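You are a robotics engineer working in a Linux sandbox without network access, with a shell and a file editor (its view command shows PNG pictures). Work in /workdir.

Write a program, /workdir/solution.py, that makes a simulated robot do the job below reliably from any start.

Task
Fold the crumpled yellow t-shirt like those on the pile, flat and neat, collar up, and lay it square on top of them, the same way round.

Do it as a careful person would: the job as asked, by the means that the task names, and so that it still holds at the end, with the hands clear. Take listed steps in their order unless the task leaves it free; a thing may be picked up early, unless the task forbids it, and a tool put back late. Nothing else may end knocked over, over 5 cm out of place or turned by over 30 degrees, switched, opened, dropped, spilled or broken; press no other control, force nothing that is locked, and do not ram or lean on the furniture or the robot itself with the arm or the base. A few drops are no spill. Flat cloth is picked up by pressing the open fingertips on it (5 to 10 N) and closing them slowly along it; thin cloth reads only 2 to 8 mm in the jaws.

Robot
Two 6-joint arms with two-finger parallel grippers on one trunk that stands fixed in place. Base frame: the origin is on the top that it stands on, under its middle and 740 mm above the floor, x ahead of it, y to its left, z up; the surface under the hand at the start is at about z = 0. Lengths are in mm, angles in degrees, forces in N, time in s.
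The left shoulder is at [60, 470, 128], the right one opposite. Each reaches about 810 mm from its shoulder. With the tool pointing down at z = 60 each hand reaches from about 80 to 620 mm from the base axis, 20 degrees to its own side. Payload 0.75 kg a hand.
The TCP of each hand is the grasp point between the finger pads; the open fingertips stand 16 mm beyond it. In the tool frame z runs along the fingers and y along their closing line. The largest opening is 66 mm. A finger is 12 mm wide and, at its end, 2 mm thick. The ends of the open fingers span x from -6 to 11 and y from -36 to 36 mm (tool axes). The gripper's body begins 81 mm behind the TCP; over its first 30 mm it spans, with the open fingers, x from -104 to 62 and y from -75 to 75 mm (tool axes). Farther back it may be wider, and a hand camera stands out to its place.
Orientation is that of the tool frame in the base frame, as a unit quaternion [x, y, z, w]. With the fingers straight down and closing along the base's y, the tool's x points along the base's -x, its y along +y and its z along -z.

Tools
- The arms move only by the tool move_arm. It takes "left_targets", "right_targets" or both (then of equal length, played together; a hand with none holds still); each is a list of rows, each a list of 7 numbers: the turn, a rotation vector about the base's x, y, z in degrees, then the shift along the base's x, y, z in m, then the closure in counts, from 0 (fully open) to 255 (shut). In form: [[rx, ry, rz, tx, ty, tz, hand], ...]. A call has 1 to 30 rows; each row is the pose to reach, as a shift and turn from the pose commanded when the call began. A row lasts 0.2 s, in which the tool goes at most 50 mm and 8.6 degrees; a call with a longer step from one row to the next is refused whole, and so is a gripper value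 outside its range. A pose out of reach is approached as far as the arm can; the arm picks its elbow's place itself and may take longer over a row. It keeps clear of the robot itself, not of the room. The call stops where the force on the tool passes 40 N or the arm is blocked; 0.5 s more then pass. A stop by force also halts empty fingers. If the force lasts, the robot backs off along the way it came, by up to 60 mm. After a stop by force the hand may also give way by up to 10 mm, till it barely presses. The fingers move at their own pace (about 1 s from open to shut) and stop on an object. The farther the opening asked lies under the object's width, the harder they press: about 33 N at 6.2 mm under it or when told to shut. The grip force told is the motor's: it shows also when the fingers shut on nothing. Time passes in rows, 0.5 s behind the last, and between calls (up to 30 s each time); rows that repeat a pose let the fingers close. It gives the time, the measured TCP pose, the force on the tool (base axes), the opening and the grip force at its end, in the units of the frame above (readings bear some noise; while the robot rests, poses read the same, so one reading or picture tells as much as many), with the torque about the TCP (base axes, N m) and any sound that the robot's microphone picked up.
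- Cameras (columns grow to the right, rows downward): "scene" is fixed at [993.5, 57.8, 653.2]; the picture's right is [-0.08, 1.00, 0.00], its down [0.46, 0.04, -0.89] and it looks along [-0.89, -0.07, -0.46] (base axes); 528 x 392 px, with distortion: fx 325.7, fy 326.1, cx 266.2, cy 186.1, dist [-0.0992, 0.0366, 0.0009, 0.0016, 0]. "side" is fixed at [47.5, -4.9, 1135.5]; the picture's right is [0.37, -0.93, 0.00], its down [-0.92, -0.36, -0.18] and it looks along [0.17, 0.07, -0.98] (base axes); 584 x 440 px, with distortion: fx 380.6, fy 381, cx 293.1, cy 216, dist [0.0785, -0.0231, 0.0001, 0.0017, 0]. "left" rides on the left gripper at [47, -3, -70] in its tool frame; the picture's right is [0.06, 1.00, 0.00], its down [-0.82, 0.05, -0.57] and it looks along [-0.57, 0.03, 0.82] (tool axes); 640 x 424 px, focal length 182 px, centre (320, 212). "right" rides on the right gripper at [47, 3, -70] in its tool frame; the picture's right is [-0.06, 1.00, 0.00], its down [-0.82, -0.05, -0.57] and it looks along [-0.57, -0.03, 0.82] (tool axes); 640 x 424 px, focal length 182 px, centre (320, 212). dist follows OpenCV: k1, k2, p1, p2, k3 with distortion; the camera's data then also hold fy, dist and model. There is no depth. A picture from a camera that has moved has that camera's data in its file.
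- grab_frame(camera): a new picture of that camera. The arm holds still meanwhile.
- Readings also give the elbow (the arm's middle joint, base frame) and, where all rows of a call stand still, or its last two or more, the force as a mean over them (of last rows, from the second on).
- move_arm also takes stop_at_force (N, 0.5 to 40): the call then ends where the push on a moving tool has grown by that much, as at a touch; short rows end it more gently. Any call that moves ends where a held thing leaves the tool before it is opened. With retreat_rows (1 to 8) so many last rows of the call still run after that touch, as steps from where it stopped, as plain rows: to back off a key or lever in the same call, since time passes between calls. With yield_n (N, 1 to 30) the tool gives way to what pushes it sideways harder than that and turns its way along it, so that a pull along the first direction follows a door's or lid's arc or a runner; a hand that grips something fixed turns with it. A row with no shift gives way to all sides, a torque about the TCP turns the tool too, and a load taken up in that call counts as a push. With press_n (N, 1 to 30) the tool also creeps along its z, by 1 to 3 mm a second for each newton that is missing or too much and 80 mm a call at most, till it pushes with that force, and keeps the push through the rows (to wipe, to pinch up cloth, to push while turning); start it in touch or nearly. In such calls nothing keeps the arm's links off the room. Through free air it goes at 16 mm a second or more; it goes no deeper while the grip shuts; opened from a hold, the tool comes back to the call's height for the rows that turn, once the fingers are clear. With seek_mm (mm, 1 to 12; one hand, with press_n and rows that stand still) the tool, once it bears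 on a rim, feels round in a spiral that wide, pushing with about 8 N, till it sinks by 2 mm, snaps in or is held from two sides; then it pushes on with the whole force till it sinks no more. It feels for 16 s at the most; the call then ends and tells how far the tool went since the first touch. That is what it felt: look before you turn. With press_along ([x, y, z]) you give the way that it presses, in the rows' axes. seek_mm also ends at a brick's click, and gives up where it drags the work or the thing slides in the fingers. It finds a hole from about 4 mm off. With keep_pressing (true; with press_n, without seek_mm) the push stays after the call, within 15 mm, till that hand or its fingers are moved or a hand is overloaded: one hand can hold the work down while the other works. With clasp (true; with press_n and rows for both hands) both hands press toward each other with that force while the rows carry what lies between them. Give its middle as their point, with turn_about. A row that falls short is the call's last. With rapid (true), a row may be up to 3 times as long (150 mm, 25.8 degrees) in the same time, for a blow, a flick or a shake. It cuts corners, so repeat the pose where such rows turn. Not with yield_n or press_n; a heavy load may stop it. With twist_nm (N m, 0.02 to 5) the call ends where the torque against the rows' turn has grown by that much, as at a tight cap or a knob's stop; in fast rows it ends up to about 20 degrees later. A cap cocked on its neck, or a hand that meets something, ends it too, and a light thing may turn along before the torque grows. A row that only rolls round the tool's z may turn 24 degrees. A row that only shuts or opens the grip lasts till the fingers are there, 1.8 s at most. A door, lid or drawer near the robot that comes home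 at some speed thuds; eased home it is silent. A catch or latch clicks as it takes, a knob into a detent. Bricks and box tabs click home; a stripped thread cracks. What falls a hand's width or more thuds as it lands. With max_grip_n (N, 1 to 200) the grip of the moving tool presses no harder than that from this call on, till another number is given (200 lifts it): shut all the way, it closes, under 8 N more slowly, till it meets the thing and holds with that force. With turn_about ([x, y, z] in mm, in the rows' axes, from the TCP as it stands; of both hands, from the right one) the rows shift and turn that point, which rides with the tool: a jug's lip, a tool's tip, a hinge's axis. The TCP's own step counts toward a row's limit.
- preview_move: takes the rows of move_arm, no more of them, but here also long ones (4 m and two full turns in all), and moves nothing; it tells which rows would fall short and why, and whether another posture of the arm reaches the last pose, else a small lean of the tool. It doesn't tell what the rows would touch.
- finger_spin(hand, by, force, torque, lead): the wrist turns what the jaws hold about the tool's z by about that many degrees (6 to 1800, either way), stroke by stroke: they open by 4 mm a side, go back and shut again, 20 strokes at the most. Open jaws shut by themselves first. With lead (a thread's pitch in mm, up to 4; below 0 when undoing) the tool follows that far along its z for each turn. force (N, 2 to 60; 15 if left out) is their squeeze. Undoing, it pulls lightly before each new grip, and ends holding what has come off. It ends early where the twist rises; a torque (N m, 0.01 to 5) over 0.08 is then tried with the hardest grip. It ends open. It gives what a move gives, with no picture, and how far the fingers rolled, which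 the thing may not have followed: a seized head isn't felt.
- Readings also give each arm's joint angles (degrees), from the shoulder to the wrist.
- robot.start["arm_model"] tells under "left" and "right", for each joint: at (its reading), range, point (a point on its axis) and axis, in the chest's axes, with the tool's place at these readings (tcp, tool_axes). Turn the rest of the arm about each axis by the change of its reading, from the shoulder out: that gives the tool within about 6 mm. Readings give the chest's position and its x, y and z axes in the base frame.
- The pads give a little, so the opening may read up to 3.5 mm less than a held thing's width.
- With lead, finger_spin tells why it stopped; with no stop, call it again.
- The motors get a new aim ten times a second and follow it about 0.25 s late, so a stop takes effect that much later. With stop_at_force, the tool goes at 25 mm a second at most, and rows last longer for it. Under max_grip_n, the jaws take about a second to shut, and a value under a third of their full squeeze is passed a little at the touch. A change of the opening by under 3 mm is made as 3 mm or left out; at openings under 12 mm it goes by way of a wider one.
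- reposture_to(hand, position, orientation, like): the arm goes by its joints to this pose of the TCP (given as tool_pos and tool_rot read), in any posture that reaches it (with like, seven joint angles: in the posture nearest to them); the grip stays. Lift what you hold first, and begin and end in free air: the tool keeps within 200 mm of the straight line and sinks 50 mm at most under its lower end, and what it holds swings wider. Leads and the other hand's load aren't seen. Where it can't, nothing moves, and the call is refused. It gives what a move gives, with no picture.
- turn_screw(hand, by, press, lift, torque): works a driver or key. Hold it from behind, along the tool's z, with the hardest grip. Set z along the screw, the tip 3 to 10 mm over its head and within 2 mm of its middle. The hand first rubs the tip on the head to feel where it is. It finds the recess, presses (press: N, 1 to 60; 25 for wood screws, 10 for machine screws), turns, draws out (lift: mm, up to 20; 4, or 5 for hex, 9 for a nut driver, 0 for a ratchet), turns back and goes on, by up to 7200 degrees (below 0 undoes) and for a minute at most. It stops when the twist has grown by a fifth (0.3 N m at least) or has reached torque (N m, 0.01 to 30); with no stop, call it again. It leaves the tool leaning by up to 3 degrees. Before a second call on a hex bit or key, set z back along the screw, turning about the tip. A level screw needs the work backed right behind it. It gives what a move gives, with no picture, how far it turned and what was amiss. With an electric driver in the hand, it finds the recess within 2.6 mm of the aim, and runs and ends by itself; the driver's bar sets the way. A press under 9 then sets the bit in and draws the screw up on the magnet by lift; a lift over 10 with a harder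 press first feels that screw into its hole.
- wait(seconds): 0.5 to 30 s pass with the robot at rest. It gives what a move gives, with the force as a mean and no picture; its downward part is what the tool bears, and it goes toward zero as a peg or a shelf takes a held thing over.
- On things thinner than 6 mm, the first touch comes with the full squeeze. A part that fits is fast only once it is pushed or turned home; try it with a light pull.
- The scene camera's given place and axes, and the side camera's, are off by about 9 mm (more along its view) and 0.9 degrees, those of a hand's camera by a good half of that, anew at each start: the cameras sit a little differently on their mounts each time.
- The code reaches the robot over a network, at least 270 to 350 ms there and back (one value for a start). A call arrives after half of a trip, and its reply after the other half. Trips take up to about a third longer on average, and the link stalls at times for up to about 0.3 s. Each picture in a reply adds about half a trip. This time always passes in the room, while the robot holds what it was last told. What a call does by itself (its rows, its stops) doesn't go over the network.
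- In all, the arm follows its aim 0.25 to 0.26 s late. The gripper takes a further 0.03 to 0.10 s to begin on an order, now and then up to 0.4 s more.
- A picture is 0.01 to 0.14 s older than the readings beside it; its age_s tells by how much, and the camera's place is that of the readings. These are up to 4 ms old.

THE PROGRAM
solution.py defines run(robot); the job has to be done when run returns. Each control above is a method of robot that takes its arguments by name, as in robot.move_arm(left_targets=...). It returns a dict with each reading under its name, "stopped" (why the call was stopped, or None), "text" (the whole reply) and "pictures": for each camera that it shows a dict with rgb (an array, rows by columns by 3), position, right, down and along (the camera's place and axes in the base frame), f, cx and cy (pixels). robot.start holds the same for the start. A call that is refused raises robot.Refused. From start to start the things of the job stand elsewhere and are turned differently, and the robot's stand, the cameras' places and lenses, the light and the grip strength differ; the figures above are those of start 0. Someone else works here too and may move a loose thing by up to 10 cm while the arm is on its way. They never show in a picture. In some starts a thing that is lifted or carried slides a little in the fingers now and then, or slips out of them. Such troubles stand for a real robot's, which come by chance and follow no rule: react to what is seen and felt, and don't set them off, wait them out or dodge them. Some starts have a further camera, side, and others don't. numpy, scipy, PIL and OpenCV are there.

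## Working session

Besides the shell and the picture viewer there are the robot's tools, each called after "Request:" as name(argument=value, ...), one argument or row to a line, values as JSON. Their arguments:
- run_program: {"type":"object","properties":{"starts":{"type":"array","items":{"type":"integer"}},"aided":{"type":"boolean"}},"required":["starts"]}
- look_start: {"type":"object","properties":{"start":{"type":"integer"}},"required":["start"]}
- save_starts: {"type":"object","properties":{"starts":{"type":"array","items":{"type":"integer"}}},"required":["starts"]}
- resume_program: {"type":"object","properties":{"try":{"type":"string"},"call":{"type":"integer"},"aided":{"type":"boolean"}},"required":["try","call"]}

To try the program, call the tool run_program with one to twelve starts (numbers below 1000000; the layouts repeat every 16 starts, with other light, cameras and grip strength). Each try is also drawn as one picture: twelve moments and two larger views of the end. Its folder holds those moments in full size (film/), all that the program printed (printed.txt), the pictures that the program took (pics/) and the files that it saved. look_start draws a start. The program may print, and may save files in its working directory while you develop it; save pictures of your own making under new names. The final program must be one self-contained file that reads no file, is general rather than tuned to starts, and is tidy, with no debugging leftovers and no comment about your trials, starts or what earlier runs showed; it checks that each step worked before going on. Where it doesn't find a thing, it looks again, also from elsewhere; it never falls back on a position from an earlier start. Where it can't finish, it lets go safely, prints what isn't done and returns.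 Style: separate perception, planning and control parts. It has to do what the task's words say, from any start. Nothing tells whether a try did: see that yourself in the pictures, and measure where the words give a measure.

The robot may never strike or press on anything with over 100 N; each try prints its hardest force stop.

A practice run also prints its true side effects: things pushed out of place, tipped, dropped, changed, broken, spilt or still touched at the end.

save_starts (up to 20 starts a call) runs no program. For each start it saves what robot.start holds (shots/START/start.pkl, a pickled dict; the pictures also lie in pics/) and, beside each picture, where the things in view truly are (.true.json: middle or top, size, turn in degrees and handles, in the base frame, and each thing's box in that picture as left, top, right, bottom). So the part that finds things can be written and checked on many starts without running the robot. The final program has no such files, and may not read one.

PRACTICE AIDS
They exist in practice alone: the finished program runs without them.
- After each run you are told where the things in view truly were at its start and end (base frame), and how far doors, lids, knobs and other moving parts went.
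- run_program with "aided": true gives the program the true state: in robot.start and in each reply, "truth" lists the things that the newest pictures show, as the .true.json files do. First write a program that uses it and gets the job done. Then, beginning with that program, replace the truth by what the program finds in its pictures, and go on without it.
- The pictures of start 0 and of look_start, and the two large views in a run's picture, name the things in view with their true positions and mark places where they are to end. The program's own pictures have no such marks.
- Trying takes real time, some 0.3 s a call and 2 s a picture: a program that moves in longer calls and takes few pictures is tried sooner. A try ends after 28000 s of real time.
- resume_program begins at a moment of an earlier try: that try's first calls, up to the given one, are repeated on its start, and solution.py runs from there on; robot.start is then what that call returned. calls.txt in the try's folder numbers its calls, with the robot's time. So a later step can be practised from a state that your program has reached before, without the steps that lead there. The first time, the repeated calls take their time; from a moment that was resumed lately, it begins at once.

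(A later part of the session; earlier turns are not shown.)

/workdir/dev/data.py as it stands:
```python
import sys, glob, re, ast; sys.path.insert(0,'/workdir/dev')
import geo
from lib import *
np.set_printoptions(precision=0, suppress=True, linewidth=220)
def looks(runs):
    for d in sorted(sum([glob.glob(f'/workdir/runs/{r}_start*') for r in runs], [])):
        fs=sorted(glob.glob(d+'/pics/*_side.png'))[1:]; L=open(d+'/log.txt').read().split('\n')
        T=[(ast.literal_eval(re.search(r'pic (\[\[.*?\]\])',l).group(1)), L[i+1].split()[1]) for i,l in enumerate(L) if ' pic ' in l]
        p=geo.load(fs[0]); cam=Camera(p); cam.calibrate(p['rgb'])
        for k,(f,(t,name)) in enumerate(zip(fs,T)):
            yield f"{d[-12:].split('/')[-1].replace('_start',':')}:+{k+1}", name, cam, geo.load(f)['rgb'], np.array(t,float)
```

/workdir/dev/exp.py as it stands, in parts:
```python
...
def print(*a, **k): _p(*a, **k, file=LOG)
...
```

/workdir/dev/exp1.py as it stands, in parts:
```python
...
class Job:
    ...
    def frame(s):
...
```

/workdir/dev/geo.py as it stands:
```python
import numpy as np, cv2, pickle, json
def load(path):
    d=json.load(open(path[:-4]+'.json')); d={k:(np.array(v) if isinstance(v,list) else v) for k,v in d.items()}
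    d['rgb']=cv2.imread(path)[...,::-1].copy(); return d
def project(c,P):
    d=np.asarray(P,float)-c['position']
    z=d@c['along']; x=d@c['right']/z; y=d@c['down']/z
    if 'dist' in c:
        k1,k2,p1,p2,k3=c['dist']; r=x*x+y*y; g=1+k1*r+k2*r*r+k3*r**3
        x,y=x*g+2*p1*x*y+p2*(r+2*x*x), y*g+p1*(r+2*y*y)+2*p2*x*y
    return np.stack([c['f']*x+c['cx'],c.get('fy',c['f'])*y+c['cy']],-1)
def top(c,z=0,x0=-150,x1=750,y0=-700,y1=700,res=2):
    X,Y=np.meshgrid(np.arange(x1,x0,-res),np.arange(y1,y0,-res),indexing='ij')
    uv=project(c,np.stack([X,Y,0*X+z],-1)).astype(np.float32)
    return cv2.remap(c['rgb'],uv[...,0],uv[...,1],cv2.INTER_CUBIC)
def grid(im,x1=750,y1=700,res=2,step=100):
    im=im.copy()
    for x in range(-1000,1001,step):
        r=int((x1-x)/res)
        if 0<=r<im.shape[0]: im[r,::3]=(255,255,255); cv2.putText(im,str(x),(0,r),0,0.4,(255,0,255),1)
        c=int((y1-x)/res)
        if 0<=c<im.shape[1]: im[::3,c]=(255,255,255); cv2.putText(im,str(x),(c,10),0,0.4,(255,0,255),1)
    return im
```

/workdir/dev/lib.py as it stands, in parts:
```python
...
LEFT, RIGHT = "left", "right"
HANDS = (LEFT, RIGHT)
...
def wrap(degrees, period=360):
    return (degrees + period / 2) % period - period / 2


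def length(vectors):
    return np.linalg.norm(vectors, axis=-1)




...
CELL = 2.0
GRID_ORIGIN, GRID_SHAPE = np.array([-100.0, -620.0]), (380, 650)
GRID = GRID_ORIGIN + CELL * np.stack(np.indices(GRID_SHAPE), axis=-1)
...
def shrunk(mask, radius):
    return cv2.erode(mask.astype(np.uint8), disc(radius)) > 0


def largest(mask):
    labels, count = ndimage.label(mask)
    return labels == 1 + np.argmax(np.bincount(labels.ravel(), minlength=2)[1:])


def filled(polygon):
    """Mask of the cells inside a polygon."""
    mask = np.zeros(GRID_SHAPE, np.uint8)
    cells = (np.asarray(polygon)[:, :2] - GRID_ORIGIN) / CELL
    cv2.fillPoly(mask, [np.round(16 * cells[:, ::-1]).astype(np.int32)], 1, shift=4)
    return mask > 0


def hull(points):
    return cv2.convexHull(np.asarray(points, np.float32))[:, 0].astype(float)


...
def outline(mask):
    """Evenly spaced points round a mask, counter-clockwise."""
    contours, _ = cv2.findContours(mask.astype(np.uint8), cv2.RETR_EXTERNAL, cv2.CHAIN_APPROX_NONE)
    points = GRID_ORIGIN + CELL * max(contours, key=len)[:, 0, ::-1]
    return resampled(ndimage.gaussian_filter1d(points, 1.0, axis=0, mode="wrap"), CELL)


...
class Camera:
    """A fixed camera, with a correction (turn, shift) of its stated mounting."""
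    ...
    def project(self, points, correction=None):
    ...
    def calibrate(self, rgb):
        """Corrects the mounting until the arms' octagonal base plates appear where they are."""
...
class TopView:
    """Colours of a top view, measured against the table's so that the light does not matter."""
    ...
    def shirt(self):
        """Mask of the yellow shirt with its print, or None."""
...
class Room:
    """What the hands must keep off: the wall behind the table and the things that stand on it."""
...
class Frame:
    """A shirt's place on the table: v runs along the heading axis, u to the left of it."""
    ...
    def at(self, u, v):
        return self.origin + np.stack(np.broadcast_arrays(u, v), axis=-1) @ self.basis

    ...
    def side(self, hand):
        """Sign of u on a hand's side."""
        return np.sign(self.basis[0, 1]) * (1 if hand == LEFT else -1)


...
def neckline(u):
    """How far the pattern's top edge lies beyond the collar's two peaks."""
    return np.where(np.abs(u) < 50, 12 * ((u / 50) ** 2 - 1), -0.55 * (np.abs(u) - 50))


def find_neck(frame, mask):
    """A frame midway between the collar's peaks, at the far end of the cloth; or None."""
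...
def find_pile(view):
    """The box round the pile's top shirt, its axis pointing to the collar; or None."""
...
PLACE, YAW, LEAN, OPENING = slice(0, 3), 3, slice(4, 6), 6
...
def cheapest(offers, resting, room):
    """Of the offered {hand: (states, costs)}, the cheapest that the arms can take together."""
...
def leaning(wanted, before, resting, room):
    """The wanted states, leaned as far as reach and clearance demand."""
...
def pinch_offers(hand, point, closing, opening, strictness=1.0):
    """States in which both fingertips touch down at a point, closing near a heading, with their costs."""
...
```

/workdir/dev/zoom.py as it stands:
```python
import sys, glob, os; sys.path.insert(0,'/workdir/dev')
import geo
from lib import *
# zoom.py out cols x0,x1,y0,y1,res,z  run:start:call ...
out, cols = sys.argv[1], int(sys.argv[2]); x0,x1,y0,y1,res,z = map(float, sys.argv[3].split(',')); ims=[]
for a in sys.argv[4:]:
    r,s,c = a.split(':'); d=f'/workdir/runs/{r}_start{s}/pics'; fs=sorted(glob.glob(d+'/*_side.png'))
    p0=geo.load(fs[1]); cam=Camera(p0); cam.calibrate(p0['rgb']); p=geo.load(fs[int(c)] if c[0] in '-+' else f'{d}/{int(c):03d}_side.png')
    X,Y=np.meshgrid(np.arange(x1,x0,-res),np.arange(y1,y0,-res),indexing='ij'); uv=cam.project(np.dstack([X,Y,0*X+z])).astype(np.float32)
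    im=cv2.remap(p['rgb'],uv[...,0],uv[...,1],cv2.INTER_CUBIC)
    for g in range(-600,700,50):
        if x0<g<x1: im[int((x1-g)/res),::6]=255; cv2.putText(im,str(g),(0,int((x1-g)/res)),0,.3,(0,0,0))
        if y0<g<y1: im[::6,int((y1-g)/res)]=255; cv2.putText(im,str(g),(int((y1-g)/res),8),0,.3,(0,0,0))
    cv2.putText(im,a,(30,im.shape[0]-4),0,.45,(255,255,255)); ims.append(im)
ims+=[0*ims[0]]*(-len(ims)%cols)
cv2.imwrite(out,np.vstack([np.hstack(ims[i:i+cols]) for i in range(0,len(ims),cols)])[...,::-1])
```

View /workdir/view/a.png

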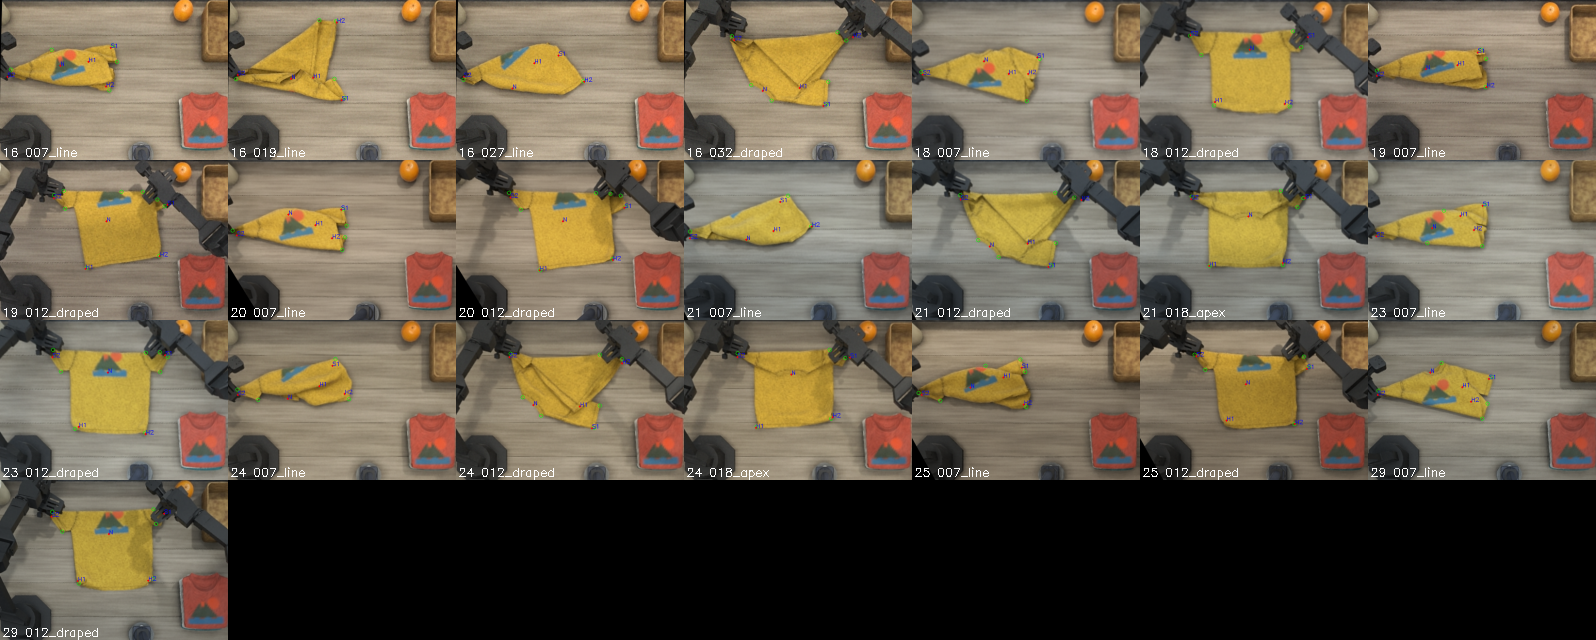

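View /workdir/view/b.png

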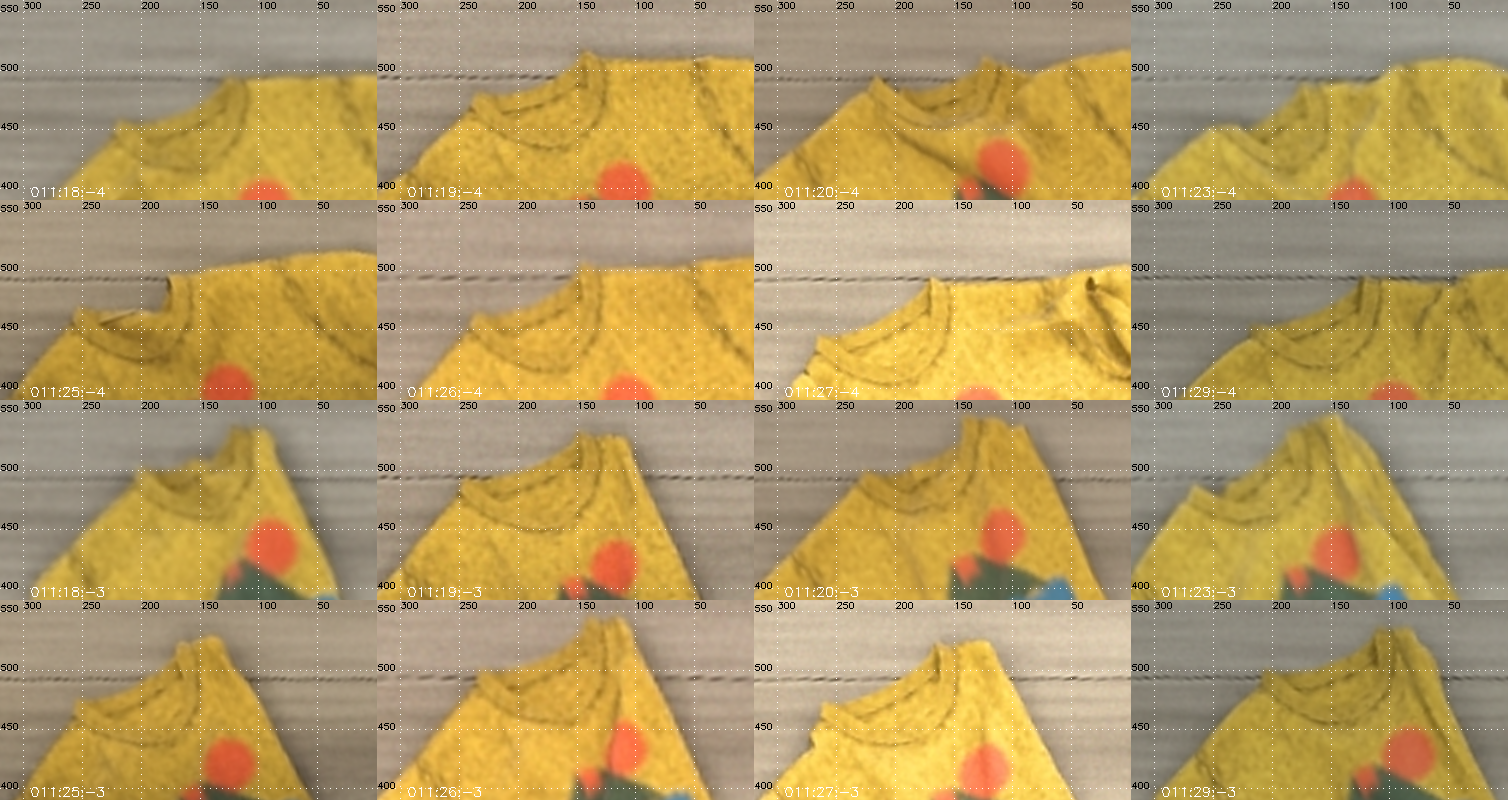

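```bash
cd /workdir; cat > /tmp/reach.py <<'EOF'
import sys, pickle; sys.path.insert(0,'/workdir/dev')
from lib import *
np.set_printoptions(precision=0, suppress=True, linewidth=220)
st=pickle.load(open('/workdir/shots/22/start.pkl','rb')); p=st['pictures']['side']; cam=Camera(p); cam.calibrate(p['rgb']); room=Room(TopView(cam,p['rgb'],4.), find_pile(TopView(cam,p['rgb'],60.)))
def lean(W):
    try: G=leaning(W,W,{},room); return [round(length(G[h][LEAN])) for h in HANDS]
    except Setback as e: return str(e)[:22]
def pin(spec,w=40,k=2):
    try: G=cheapest({h: pinch_offers(h,np.r_[p,25],a,w,k) for h,(p,a) in spec.items()},{},room); return [(round(length(G[h][LEAN])),round(wrap(G[h][YAW]+90-spec[h][1],180))) for h in HANDS]
    except Setback as e: return str(e)[:22]
for o,a in (((128,24),22),((112,42),12),((110,30),12),((105,25),15),((110,45),8),((115,35),8)):
    fr=Frame(o,a); print(o,a,'top',[(t,z,lean({h:np.r_[fr.at(fr.side(h)*140,t),z,a+(-20 if h==LEFT else 30),0,0,0] for h in HANDS})) for t,z in ((385,465),(400,465),(415,465))])
    print('    end',lean({h:np.r_[fr.at(fr.side(h)*140,5),8,a+(-20 if h==LEFT else 30),0,0,0] for h in HANDS}),'tucks',[pin({LEFT:(fr.at(s*83,385),a+90),RIGHT:(fr.at(s*83,20),a+90)}) for s in (-1,1)],'C',pin({h:(fr.at(fr.side(h)*52,200),a) for h in HANDS},60))
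EOF
python3 /tmp/reach.py
cat > dev/tneck.py <<'EOF'
import sys; sys.path.insert(0,'/workdir/dev')
from data import *
def find_peak(frame, mask, side):
    local = frame.local(outline(mask)); local = local[local[:, 1] > local[:, 1].max()-110]
    places = np.arange(-170.0, 171, 2)
    far = np.array([local[np.abs(local[:, 0] - u) < 1.5, 1].max(initial=-999) for u in places])
    fits = []
    for middle in places[np.abs(places) < 50]:
        near = np.abs(side*(places - middle)-54) <= 44
        for slope in np.linspace(-0.36, 0.36, 25):
            rest = far[near] - neckline(places[near] - middle) - slope * (places[near] - middle-side*50)
            fits.append((np.minimum(np.abs(rest - np.median(rest)), 8).mean(), middle+side*50, np.median(rest), slope))
    return min(fits)
ims=[]
for name, kind, cam, rgb, T in looks(['011']):
    if kind not in ('hem','right'): continue
    v = TopView(cam, rgb, 4.); m = v.shirt(); fr = Frame((128,24),22); fr=Frame(fr.at(find_neck(fr,m) and fr.local(find_neck(fr,m).origin)[0] or 0,0),22); side = -1 if kind=='hem' else 1
    c, u, l, k = find_peak(fr, m, side)
    im = cv2.remap(v.rgb, *[((fr.at(*np.meshgrid(np.arange(130,-130,-1.), np.arange(440,330,-1.)))-GRID_ORIGIN)/CELL)[...,i].astype(np.float32) for i in (1,0)], cv2.INTER_CUBIC).clip(0,255).astype(np.uint8)
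    for o in range(-40,49,4): cv2.circle(im,(int(130-u-side*o),int(440-(l+neckline(50+o)+k*side*o))),2 if o==0 else 0,(255,0,0))
    cv2.putText(im,f'{name} {c:.1f} {k:.2f}',(2,105),0,.4,(0,0,0)); ims.append(im)
ims+=[0*ims[0]]*(-len(ims)%6); cv2.imwrite('view/a.png', np.vstack([np.hstack(ims[i:i+6]) for i in range(0,len(ims),6)])[...,::-1])
EOF
rm view/a.png; python3 dev/tneck.py
```

```text
(128, 24) 22 top [(385, 465, 'the right hand cannot '), (400, 465, 'the right hand cannot '), (415, 465, 'the right hand cannot ')]
    end [0, 0] tucks [[(12, -2), (0, 5)], [(0, -4), (4, 3)]] C [(32, 2), (32, -2)]
(112, 42) 12 top [(385, 465, [45, 81]), (400, 465, [47, 81]), (415, 465, [47, 85])]
    end [0, 0] tucks [[(20, -8), (0, 6)], [(0, -3), (12, 25)]] C [(32, -1), (32, -3)]
(110, 30) 12 top [(385, 465, [45, 78]), (400, 465, [47, 81]), (415, 465, [49, 85])]
    end [0, 0] tucks [[(24, -9), (0, 6)], [(0, -4), (8, 13)]] C [(32, 4), (32, -4)]
(105, 25) 15 top [(385, 465, [42, 79]), (400, 465, [43, 81]), (415, 465, [45, 85])]
    end [0, 0] tucks [[(16, -11), (0, 3)], [(0, -1), (4, 17)]] C [(32, 0), (32, 0)]
(110, 45) 8 top [(385, 465, [47, 74]), (400, 465, [49, 78]), (415, 465, [51, 81])]
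    end [0, 0] tucks [[(24, -12), (0, 5)], [(0, -1), (12, 28)]] C [(32, 3), (32, 1)]
(115, 35) 8 top [(385, 465, [49, 74]), (400, 465, [51, 76]), (415, 465, [53, 78])]
    end [0, 0] tucks [[(28, -12), (0, 5)], [(0, -1), (12, 16)]] C [(32, 3), (32, 0)]
```

View /workdir/view/a.png

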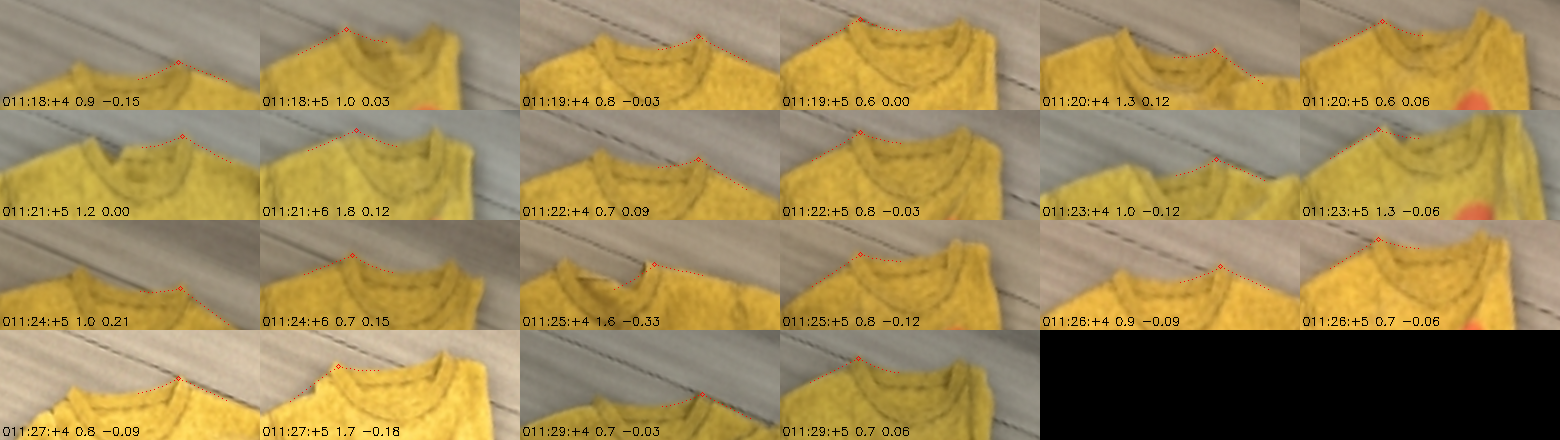

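```bash
cd /workdir; sed -n 8,24p runs/011_start16/log.txt | cut -c1-170; grep -h PINCH runs/011_start*/log.txt | awk '{for(i=1;i<=NF;i++){if($i=="width")w=$(i+1);if($i=="depth")d=$(i+1);if($i=="held")h=$(i+1)}; a[w" "d]=a[w" "d]" "h} END{for(k in a)print k":"a[k]}' | sort; python3 dev/zoom.py view/a.png 4 230,470,0,240,0.7,4 011:16:+2 011:16:+3 011:19:+2 011:25:+2; grep -E "^  #" runs/011_start26/log.txt | grep -v pic | awk '{print $1,$2,$3}' | tr '\n' ' '
```

```text
PINCH left [128. 188.] dev -1 lean [ 0. -0.] width 30 depth 3 held 3.4 at [125. 194.  26.]
  #5 t=15.9 real=74 cpu=0.1 | l [366.   0. 571.] F[ -5.   7. -10.] w3.4 
  #6 t=20.8 real=72 cpu=0.2 | l [331. 538.  44.] F[ 3. -1.  2.] w3.2 
  #7 pic [[384, 214, 22], [281, 141, 2], [443, 123, 1], [322, 548, 24]] [368.0, 329.0, 2.0] 0.38 46.0
LOOK line area 545
  line length 447.0
ACT both
  #8 t=24.5 real=53 cpu=0.3 | r [385. 102.  41.] F[1. 2. 4.] w34.4 
  #9 t=26.9 real=41 cpu=0.0 | r [386.  98.  30.] F[-2. -5. -2.] w0.0 
PINCH right [390. 106.] dev -1 lean [16. 23.] width 34 depth 3 held 0.0 at [389. 103.  11.]
  #10 t=28.9 real=30 cpu=0.0 | r [386.  99.  29.] F[ 5. 11. -1.] w44.5 
  #11 t=31.4 real=34 cpu=0.0 | r [383.  99.  24.] F[-1. -2. -4.] w0.0 
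PINCH right [390. 106.] dev -1 lean [16. 23.] width 44 depth 9 held 0.0 at [387. 103.   5.]
SETBACK empty
  #12 t=33.4 real=30 cpu=0.1 | l [326. 537.  89.] F[-0.  1. -4.] w36.4 | r [385. 101.  77.] F[ 2.  5. -3.] w36.0 
  #13 t=36.4 real=6 cpu=0.2 | l [303. 538. 231.] F[ 0. -0. -4.] w66.1 | r [ 301. -537.  238.] F[-5.  1. -4.] w65.9 
  #14 pic [[387, 214, 21], [281, 141, 2], [453, 130, 1], [327, 547, 3]] [368.0, 330.0, 2.0] 0.39 46.0
30 3: 3.4 2.3 1.4 1.4 3.7 3.1 3.5 1.6 2.6 3.2 3.4 2.1 3.1 3.1
34 3: 0.0 2.2 3.2 4.4 2.2 3.5 3.5 2.4 3.0 2.7 4.2 2.2 2.3 2.0 4.3
34 5: 2.8 4.6 2.0 4.4 4.0 2.8 3.0 2.6 4.1 4.8 3.0 2.2 3.0 2.0 4.3 2.2 4.2 1.9 4.5 3.2 2.4 2.2 4.4 4.4 2.5 4.2 3.9 4.9 2.9 2.7 4.5 2.0 3.6 2.0 2.8 2.2 3.0 4.6 4.2 4.2 3.6 3.6 4.8 4.8 4.8 3.8
44 11: 4.8 3.0 3.2 3.4 3.9 3.1
44 5: 3.8 2.0 3.8 3.0 3.4 3.2 3.2 4.0 3.7 4.1 5.2 6.3 4.2 3.9 4.5 3.9 3.4 3.6 4.3 5.3
44 9: 0.0
54 11: 2.2
54 6: 4.0 6.5 4.2 4.0 5.7 6.4 5.0 4.8 7.0 6.7
64 12: 6.5 5.0 6.0 7.3 5.9
66 6: 6.6 5.6 7.8 6.7 6.8 6.2 5.2 6.7 7.0 6.3 12.6 6.2
#1 t=1.5 real=2 #3 t=5.5 real=4 #4 t=8.2 real=46 #5 t=11.7 real=81 #6 t=16.6 real=107 #8 t=20.4 real=47 #9 t=23.2 real=44 #10 t=26.1 real=52 #11 t=29.6 real=64 #13 t=31.9 real=39 #14 t=34.4 real=3 #15 t=37.7 real=62 #16 t=41.4 real=77 #17 t=46.1 real=114 #18 t=48.5 real=40 #19 t=51.1 real=3 #21 t=54.9 real=4 #22 t=61.8 real=124 #23 t=64.5 real=55 #25 t=68.0 real=68 #26 t=69.6 real=29 #27 t=72.2 real=3 #29 t=76.4 real=5 #30 t=83.3 real=80 #31 t=86.1 real=27 #33 t=89.6 real=24 #34 t=91.2 real=11 #35 t=94.2 real=3 #38 t=99.1 real=3 #39 t=102.8 real=40 #40 t=106.9 real=47 #42 t=110.8 real=43 #44 t=113.0 real=29 #45 t=116.8 real=11 
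```

View /workdir/view/a.png

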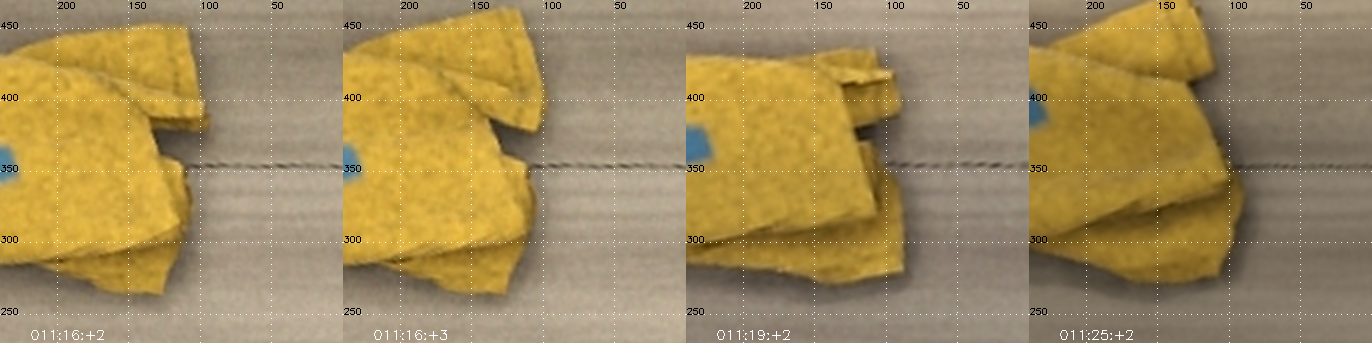

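```bash
cd /workdir; cat > dev/tstereo.py <<'EOF'
import sys, glob, pickle; sys.path.insert(0,'/workdir/dev')
from lib import *
np.set_printoptions(precision=0, suppress=True, linewidth=220)
def mark(cam,rgb,z):
    v=TopView(cam,rgb,z); red=largest(shrunk(v.red,4))
    if red.sum()*4<5000: return None
    band=largest(shrunk(v.blue&filled(hull(GRID[red])),2))
    if band.sum()*4<1200: return None
    return np.r_[GRID[band].mean(0),z], band.sum()*4, np.ptp(GRID[band][:,1])
R=[]
for f in sorted(glob.glob('/workdir/shots/*/start.pkl'), key=lambda f:int(f.split('/')[-2])):
    st=pickle.load(open(f,'rb')); n=f.split('/')[-2]; out=[]
    for k in ('side','scene'):
        p=st['pictures'][k]; cam=Camera(p); cam.calibrate(p['rgb']); out.append((cam,mark(cam,p['rgb'],50.)))
    if any(m is None for c,m in out): print(n,'none',[m is None for c,m in out], np.array(st['pictures']['scene']['position'])); continue
    px=[c.project(m[0]) for c,m in out]; r=least_squares(lambda X: np.concatenate([c.project(X)-q for (c,m),q in zip(out,px)]), out[0][1][0])
    R.append(r.x)
    if abs(r.x[2]-60)>6: print(n,r.x,r.fun,[m[1:] for c,m in out],np.array(st['pictures']['scene']['position']),out[1][0].correction)
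R=np.array(R); np.set_printoptions(precision=1); print(len(R),np.median(R,0),R.std(0))
EOF
python3 dev/tstereo.py
```

```text
0 none [False, True] [994.  58. 653.]
12 none [False, True] [ 996. -697.  918.]
13 none [False, True] [974. 165. 655.]
15 none [False, True] [706. 200. 665.]
17 none [True, True] [577. 205. 760.]
18 none [False, True] [ 173. -756.  780.]
23 none [False, True] [ 996. -218.  652.]
27 none [False, True] [887. 596. 928.]
29 none [False, True] [ 656. -538.  806.]
32 none [False, True] [937. 148. 675.]
35 none [False, True] [906. 283. 624.]
888 none [False, True] [901. 192. 622.]
999 [  51. -246.   68.] [ 0. -1.  1.  1.] [(np.int64(1768), np.float64(122.0)), (np.int64(1596), np.float64(120.0))] [-121.  622.  814.] [ 0.  0. -0. -3.  4. -2.]
4003 none [False, True] [ 659. -682.  642.]
80007 none [False, True] [885. 270. 664.]
110010 none [False, True] [ 629. -580.  805.]
120011 none [False, True] [1247.  304.  864.]
140013 none [False, True] [954.  41. 707.]
39 [  57.1 -251.6   57.6] [1.6 1.3 2.3]
```

```bash
cd /workdir && ls && ls src dev runs && wc -l src/*.py dev/*.py && cat src/a_head.py src/b_see.py
```

```text
dev
mock
pics
runs
shots
solution.py
src
start0
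view
dev:
__pycache__
build.py
cloth.py
col.py
ctl.py
data.py
exp.py
exp1.py
exp2.py
exp3.py
exp4.py
exp5.py
geo.py
jit.py
lib.py
mock.py
mont.py
oct.py
old
sc.py
seq.py
sheet.py
stages.py
tab.py
tcal.py
tcover.py
tmask.py
tneck.py
tpile.py
tshape.py
tstereo.py
wrap.py
zoom.py

runs:
004_start1
005_start12
005_start14
005_start3
005_start7
006_start0
006_start1
006_start10
006_start11
006_start2
006_start3
006_start4
006_start5
006_start6
006_start7
006_start8
006_start9
007_start0
007_start1
007_start10
007_start11
007_start2
007_start3
007_start4
007_start5
007_start6
007_start7
007_start8
007_start9
008_start0
008_start1
008_start10
008_start11
008_start2
008_start3
008_start4
008_start5
008_start6
008_start7
008_start8
008_start9
009_start10
009_start11
009_start12
009_start13
009_start14
009_start15
009_start4
009_start5
009_start6
009_start7
009_start8
009_start9
010_start12
011_start16
011_start18
011_start19
011_start20
011_start21
011_start22
011_start23
011_start24
011_start25
011_start26
011_start27
011_start29

src:
a_head.py
b_see.py
b_shape.py
c_arm.py
e_ctl.py
    34 src/a_head.py
   205 src/b_see.py
   128 src/b_shape.py
   105 src/c_arm.py
   120 src/e_ctl.py
     3 dev/build.py
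   228 dev/cloth.py
    14 dev/col.py
    69 dev/ctl.py
    11 dev/data.py
    59 dev/exp.py
   181 dev/exp1.py
   146 dev/exp2.py
   120 dev/exp3.py
    23 dev/exp4.py
   137 dev/exp5.py
    23 dev/geo.py
    99 dev/jit.py
   592 dev/lib.py
   149 dev/mock.py
    15 dev/mont.py
     8 dev/oct.py
    10 dev/sc.py
    11 dev/seq.py
    13 dev/sheet.py
    14 dev/stages.py
    11 dev/tab.py
    18 dev/tcal.py
    13 dev/tcover.py
    15 dev/tmask.py
    22 dev/tneck.py
    10 dev/tpile.py
    18 dev/tshape.py
    19 dev/tstereo.py
    36 dev/wrap.py
    16 dev/zoom.py
  2695 total
from itertools import permutations, zip_longest

import cv2
import numpy as np
from scipy import ndimage
from scipy.optimize import least_squares
from scipy.spatial.distance import cdist
from scipy.spatial.transform import Rotation

# Lengths are in mm and angles in degrees, in the robot's base frame.
LEFT, RIGHT = "left", "right"
HANDS = (LEFT, RIGHT)


class Setback(Exception):
    """A step did not go as planned; the job has to look again."""


def unit(degrees):
    return np.array([np.cos(np.radians(degrees)), np.sin(np.radians(degrees))])


def heading(vector):
    return float(np.degrees(np.arctan2(vector[1], vector[0])))


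def wrap(degrees, period=360):
    return (degrees + period / 2) % period - period / 2


def length(vectors):
    return np.linalg.norm(vectors, axis=-1)




# ======================================================================================
# Perception: the table as seen from above
# ======================================================================================

CELL = 2.0
GRID_ORIGIN, GRID_SHAPE = np.array([-100.0, -620.0]), (380, 650)
GRID = GRID_ORIGIN + CELL * np.stack(np.indices(GRID_SHAPE), axis=-1)
BASE_PLATES, PLATE_RADIUS = np.array([[60.0, 470], [60.0, -470]]), 103.0


def disc(radius):
    cells = int(round(radius / CELL))
    return (np.hypot(*np.ogrid[-cells:cells + 1, -cells:cells + 1]) <= cells + 0.3).astype(np.uint8)


def grown(mask, radius):
    return cv2.dilate(mask.astype(np.uint8), disc(radius)) > 0


def shrunk(mask, radius):
    return cv2.erode(mask.astype(np.uint8), disc(radius)) > 0


def largest(mask):
    labels, count = ndimage.label(mask)
    return labels == 1 + np.argmax(np.bincount(labels.ravel(), minlength=2)[1:])


def filled(polygon):
    """Mask of the cells inside a polygon."""
    mask = np.zeros(GRID_SHAPE, np.uint8)
    cells = (np.asarray(polygon)[:, :2] - GRID_ORIGIN) / CELL
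    cv2.fillPoly(mask, [np.round(16 * cells[:, ::-1]).astype(np.int32)], 1, shift=4)
    return mask > 0


def hull(points):
    return cv2.convexHull(np.asarray(points, np.float32))[:, 0].astype(float)


def sample(image, points):
    """Values of a top view at points of the table."""
    cells = (np.asarray(points)[..., :2] - GRID_ORIGIN) / CELL
    return ndimage.map_coordinates(image, np.moveaxis(cells, -1, 0), output=float, order=1, mode="nearest")


def outline(mask):
    """Evenly spaced points round a mask, counter-clockwise."""
    contours, _ = cv2.findContours(mask.astype(np.uint8), cv2.RETR_EXTERNAL, cv2.CHAIN_APPROX_NONE)
    points = GRID_ORIGIN + CELL * max(contours, key=len)[:, 0, ::-1]
    return resampled(ndimage.gaussian_filter1d(points, 1.0, axis=0, mode="wrap"), CELL)


def resampled(polygon, spacing):
    closed = np.r_[polygon, polygon[:1]]
    along = np.r_[0, np.cumsum(length(np.diff(closed, axis=0)))]
    places = np.arange(0, along[-1], spacing)
    return np.c_[np.interp(places, along, closed[:, 0]), np.interp(places, along, closed[:, 1])]


class Camera:
    """A fixed camera, with a correction (turn, shift) of its stated mounting."""

    def __init__(self, picture):
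        self.data = picture
        self.correction = np.zeros(6)

    def position(self):
        return np.asarray(self.data["position"]) + self.correction[3:]

    def project(self, points, correction=None):
        data = self.data
        correction = self.correction if correction is None else correction
        axes = Rotation.from_rotvec(correction[:3], degrees=True).apply([data["right"], data["down"], data["along"]])
        seen = (points - np.asarray(data["position"]) - correction[3:]) @ axes.T
        x, y = np.moveaxis(seen[..., :2] / np.maximum(seen[..., 2:], 1.0), -1, 0)
        k1, k2, p1, p2, k3 = data.get("dist", np.zeros(5))
        r2 = np.minimum(x * x + y * y, 1.5)
        gain = 1 + r2 * (k1 + r2 * (k2 + r2 * k3))
        return np.stack([data["cx"] + data["f"] * (x * gain + 2 * p1 * x * y + p2 * (r2 + 2 * x * x)),
                         data["cy"] + data.get("fy", data["f"]) * (y * gain + p1 * (r2 + 2 * y * y) + 2 * p2 * x * y)],
                        axis=-1)

    def top_view(self, rgb, height):
        """The picture laid out on a level plane; black where the camera does not look."""
        pixels = self.project(np.dstack([GRID, np.full(GRID_SHAPE, height)])).astype(np.float32)
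        return cv2.remap(rgb, pixels[..., 0], pixels[..., 1], cv2.INTER_LINEAR).astype(np.float32)

    def calibrate(self, rgb):
        """Corrects the mounting until the arms' octagonal base plates appear where they are."""
        for reach, step in ((40, 2.0), (5, 0.5)):
            brightness = self.top_view(rgb, 4.0).mean(axis=2)
            shifts = [plate_shift(brightness, centre, reach, step) for centre in BASE_PLATES]
            marks = np.array([[*centre + (50, -50 * np.sign(centre[1])), 4.0] for centre in BASE_PLATES])
            found = [index for index, shift in enumerate(shifts) if shift is not None]
            if not found:
                return
            pixels = self.project(np.array([marks[index] + (*shifts[index], 0) for index in found]))
            self.correction = least_squares(
                lambda trial: np.r_[3 * (self.project(marks[found], trial) - pixels).ravel(),
                                    trial / (0.55, 0.55, 0.55, 5, 5, 9)], self.correction).x


def plate_shift(brightness, centre, reach, step):
    """How far from its place a dark base plate appears, or None if too little of it shows."""
    sides = np.array([unit(-np.sign(centre[1]) * angle) for angle in (0, 45, 90, 135)])
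    normals = np.repeat(sides, 12, axis=0)
    offsets = np.tile(np.linspace(-33, 33, 12), len(sides))[:, None]
    edge = centre + PLATE_RADIUS * normals + offsets * (normals[:, ::-1] * (1, -1))
    span = np.arange(-reach, reach + step, step)
    shifts = np.stack(np.meshgrid(span, span), axis=-1).reshape(-1, 1, 2)
    outer, inner = (sample(brightness, edge + shifts + gap * normals) for gap in (2.5, -2.5))
    contrast = np.clip((outer - inner) / (outer + inner + 1), -0.1, 0.6) * (inner > 12)
    best = np.argmax(contrast.sum(axis=1))
    clear_sides = (contrast[best].reshape(len(sides), -1) > 0.1).sum(axis=1) >= 4
    return shifts[best, 0] if clear_sides.sum() >= 2 else None


class TopView:
    """Colours of a top view, measured against the table's so that the light does not matter."""

    def __init__(self, camera, rgb, height):
        self.rgb = camera.top_view(rgb, height)
        self.seen = shrunk(self.rgb.sum(axis=2) > 0, 4)
        logs = np.log(cv2.GaussianBlur(self.rgb, (0, 0), 0.7) + 4)
        features = np.dstack([logs[..., 0] - logs[..., 1], logs[..., 2] - logs[..., 1], logs[..., 1]])
        table = self.seen & filled([(180, -140), (610, -140), (610, 520), (180, 520)])
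        table &= features[..., 1] > np.percentile(features[table][:, 1], 75) - 0.3
        red, blue, light = np.moveaxis(features - np.median(features[table], axis=0), -1, 0)
        self.light = light
        self.wood = self.seen & (np.abs(red) < 0.08) & (np.abs(blue) < 0.13)
        seed = self.seen & (blue < -0.5) & (red < -0.26 * blue) & (red > -0.15)
        self.yellow = self.seen & grown(shrunk(seed, 2), 6) & (blue < -0.33) & (red < 0.06 - 0.3 * blue)
        self.red = self.seen & (red > 0.3) & (red > -0.7 * blue)
        self.blue = self.seen & (red < -0.22) & (blue > 0.05) & (light > -0.5)
        self.green = self.seen & (red < -0.08) & (blue < 0.02) & (light < -0.25)
        self.dark = self.seen & (light < -0.4) & (blue > 0.0) & (red < 0.1) & ~self.blue

    def creased(self):
        """Where the yellow cloth shows the shading of folds and wrinkles."""
        cloth = shrunk(self.yellow, 8).astype(np.float32)
        fine, coarse = (cv2.GaussianBlur(self.light * cloth, (0, 0), blur) / (cv2.GaussianBlur(cloth, (0, 0), blur) + 1e-3)
                        for blur in (1.2, 7))
        return grown((np.abs(fine - coarse) > 0.07) & (cloth > 0), 6)

    def shirt(self):
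        """Mask of the yellow shirt with its print, or None."""
        yellow = self.yellow & largest(grown(self.yellow, 10))
        if yellow.sum() * CELL ** 2 < 3000:
            return None
        printed = grown(shrunk(self.red | self.blue | self.green, 2), 10) & filled(hull(GRID[yellow]))
        return largest(ndimage.binary_fill_holes(shrunk(grown(yellow | printed, 2), 2)))


class Corner:
    """A tip of the cloth's outline: its place, the way into the cloth, and its blunt share of a disc."""

    def __init__(self, place, inward, share=0.25):
        self.place, self.inward, self.share = np.asarray(place, float), inward, share

    def inset(self, depth):
        return self.place + depth * unit(self.inward)


def corner_at(mask, place, radius=32):
    near = GRID[mask]
    near = near[length(near - place) < radius]
    return Corner(place, heading(near.mean(axis=0) - place), len(near) * CELL ** 2 / (np.pi * radius ** 2))


def find_corners(mask, bluntest=0.41):
    """The outline's tips, sharpest first."""
    kernel = disc(32).astype(np.float32)
    border = outline(mask)
    share = sample(cv2.filter2D(mask.astype(np.float32), -1, kernel / kernel.sum()), border)
    tips = np.nonzero((share == ndimage.minimum_filter1d(share, 31, mode="wrap")) & (share < bluntest))[0]
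    return [corner_at(mask, border[index]) for index in tips[np.argsort(share[tips])]]


class Room:
    """What the hands must keep off: the wall behind the table and the things that stand on it."""

    WALL_HEIGHT, THING_HEIGHT = 240.0, 100.0

    def __init__(self, view=None, pile=None):
        self.obstacles = []
        if view is None:
            return
        table = filled(hull(GRID[largest(shrunk(view.wood & (view.light > -0.7), 6))]))
        shades = np.median(view.light[:, table.any(axis=0)], axis=1)
        self.wall = GRID[np.argmin(np.gradient(shades) * (GRID[:, 0, 0] > GRID[table][:, 0].max() - 50)), 0, 0]
        things = table & ~view.wood & ~view.dark & ~grown(view.shirt(), 14) & ~grown(pile.mask, 24)
        things = grown(shrunk(things & (GRID[..., 0] > PLATE_RADIUS + BASE_PLATES[0, 0]), 16), 16)
        for mask, height in ((GRID[..., 0] > self.wall, self.WALL_HEIGHT), (things, self.THING_HEIGHT)):
            if mask.any():
                self.obstacles.append((CELL * ndimage.distance_transform_edt(~mask), height))

    def distance(self, points):
        """How far points are from the nearest obstacle."""
        nearest = np.full(points.shape[:-1], np.inf)
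        for aside, height in self.obstacles:
            nearest = np.minimum(nearest, np.hypot(sample(aside, points), np.maximum(points[..., 2] - height, 0)))
        return nearest
```

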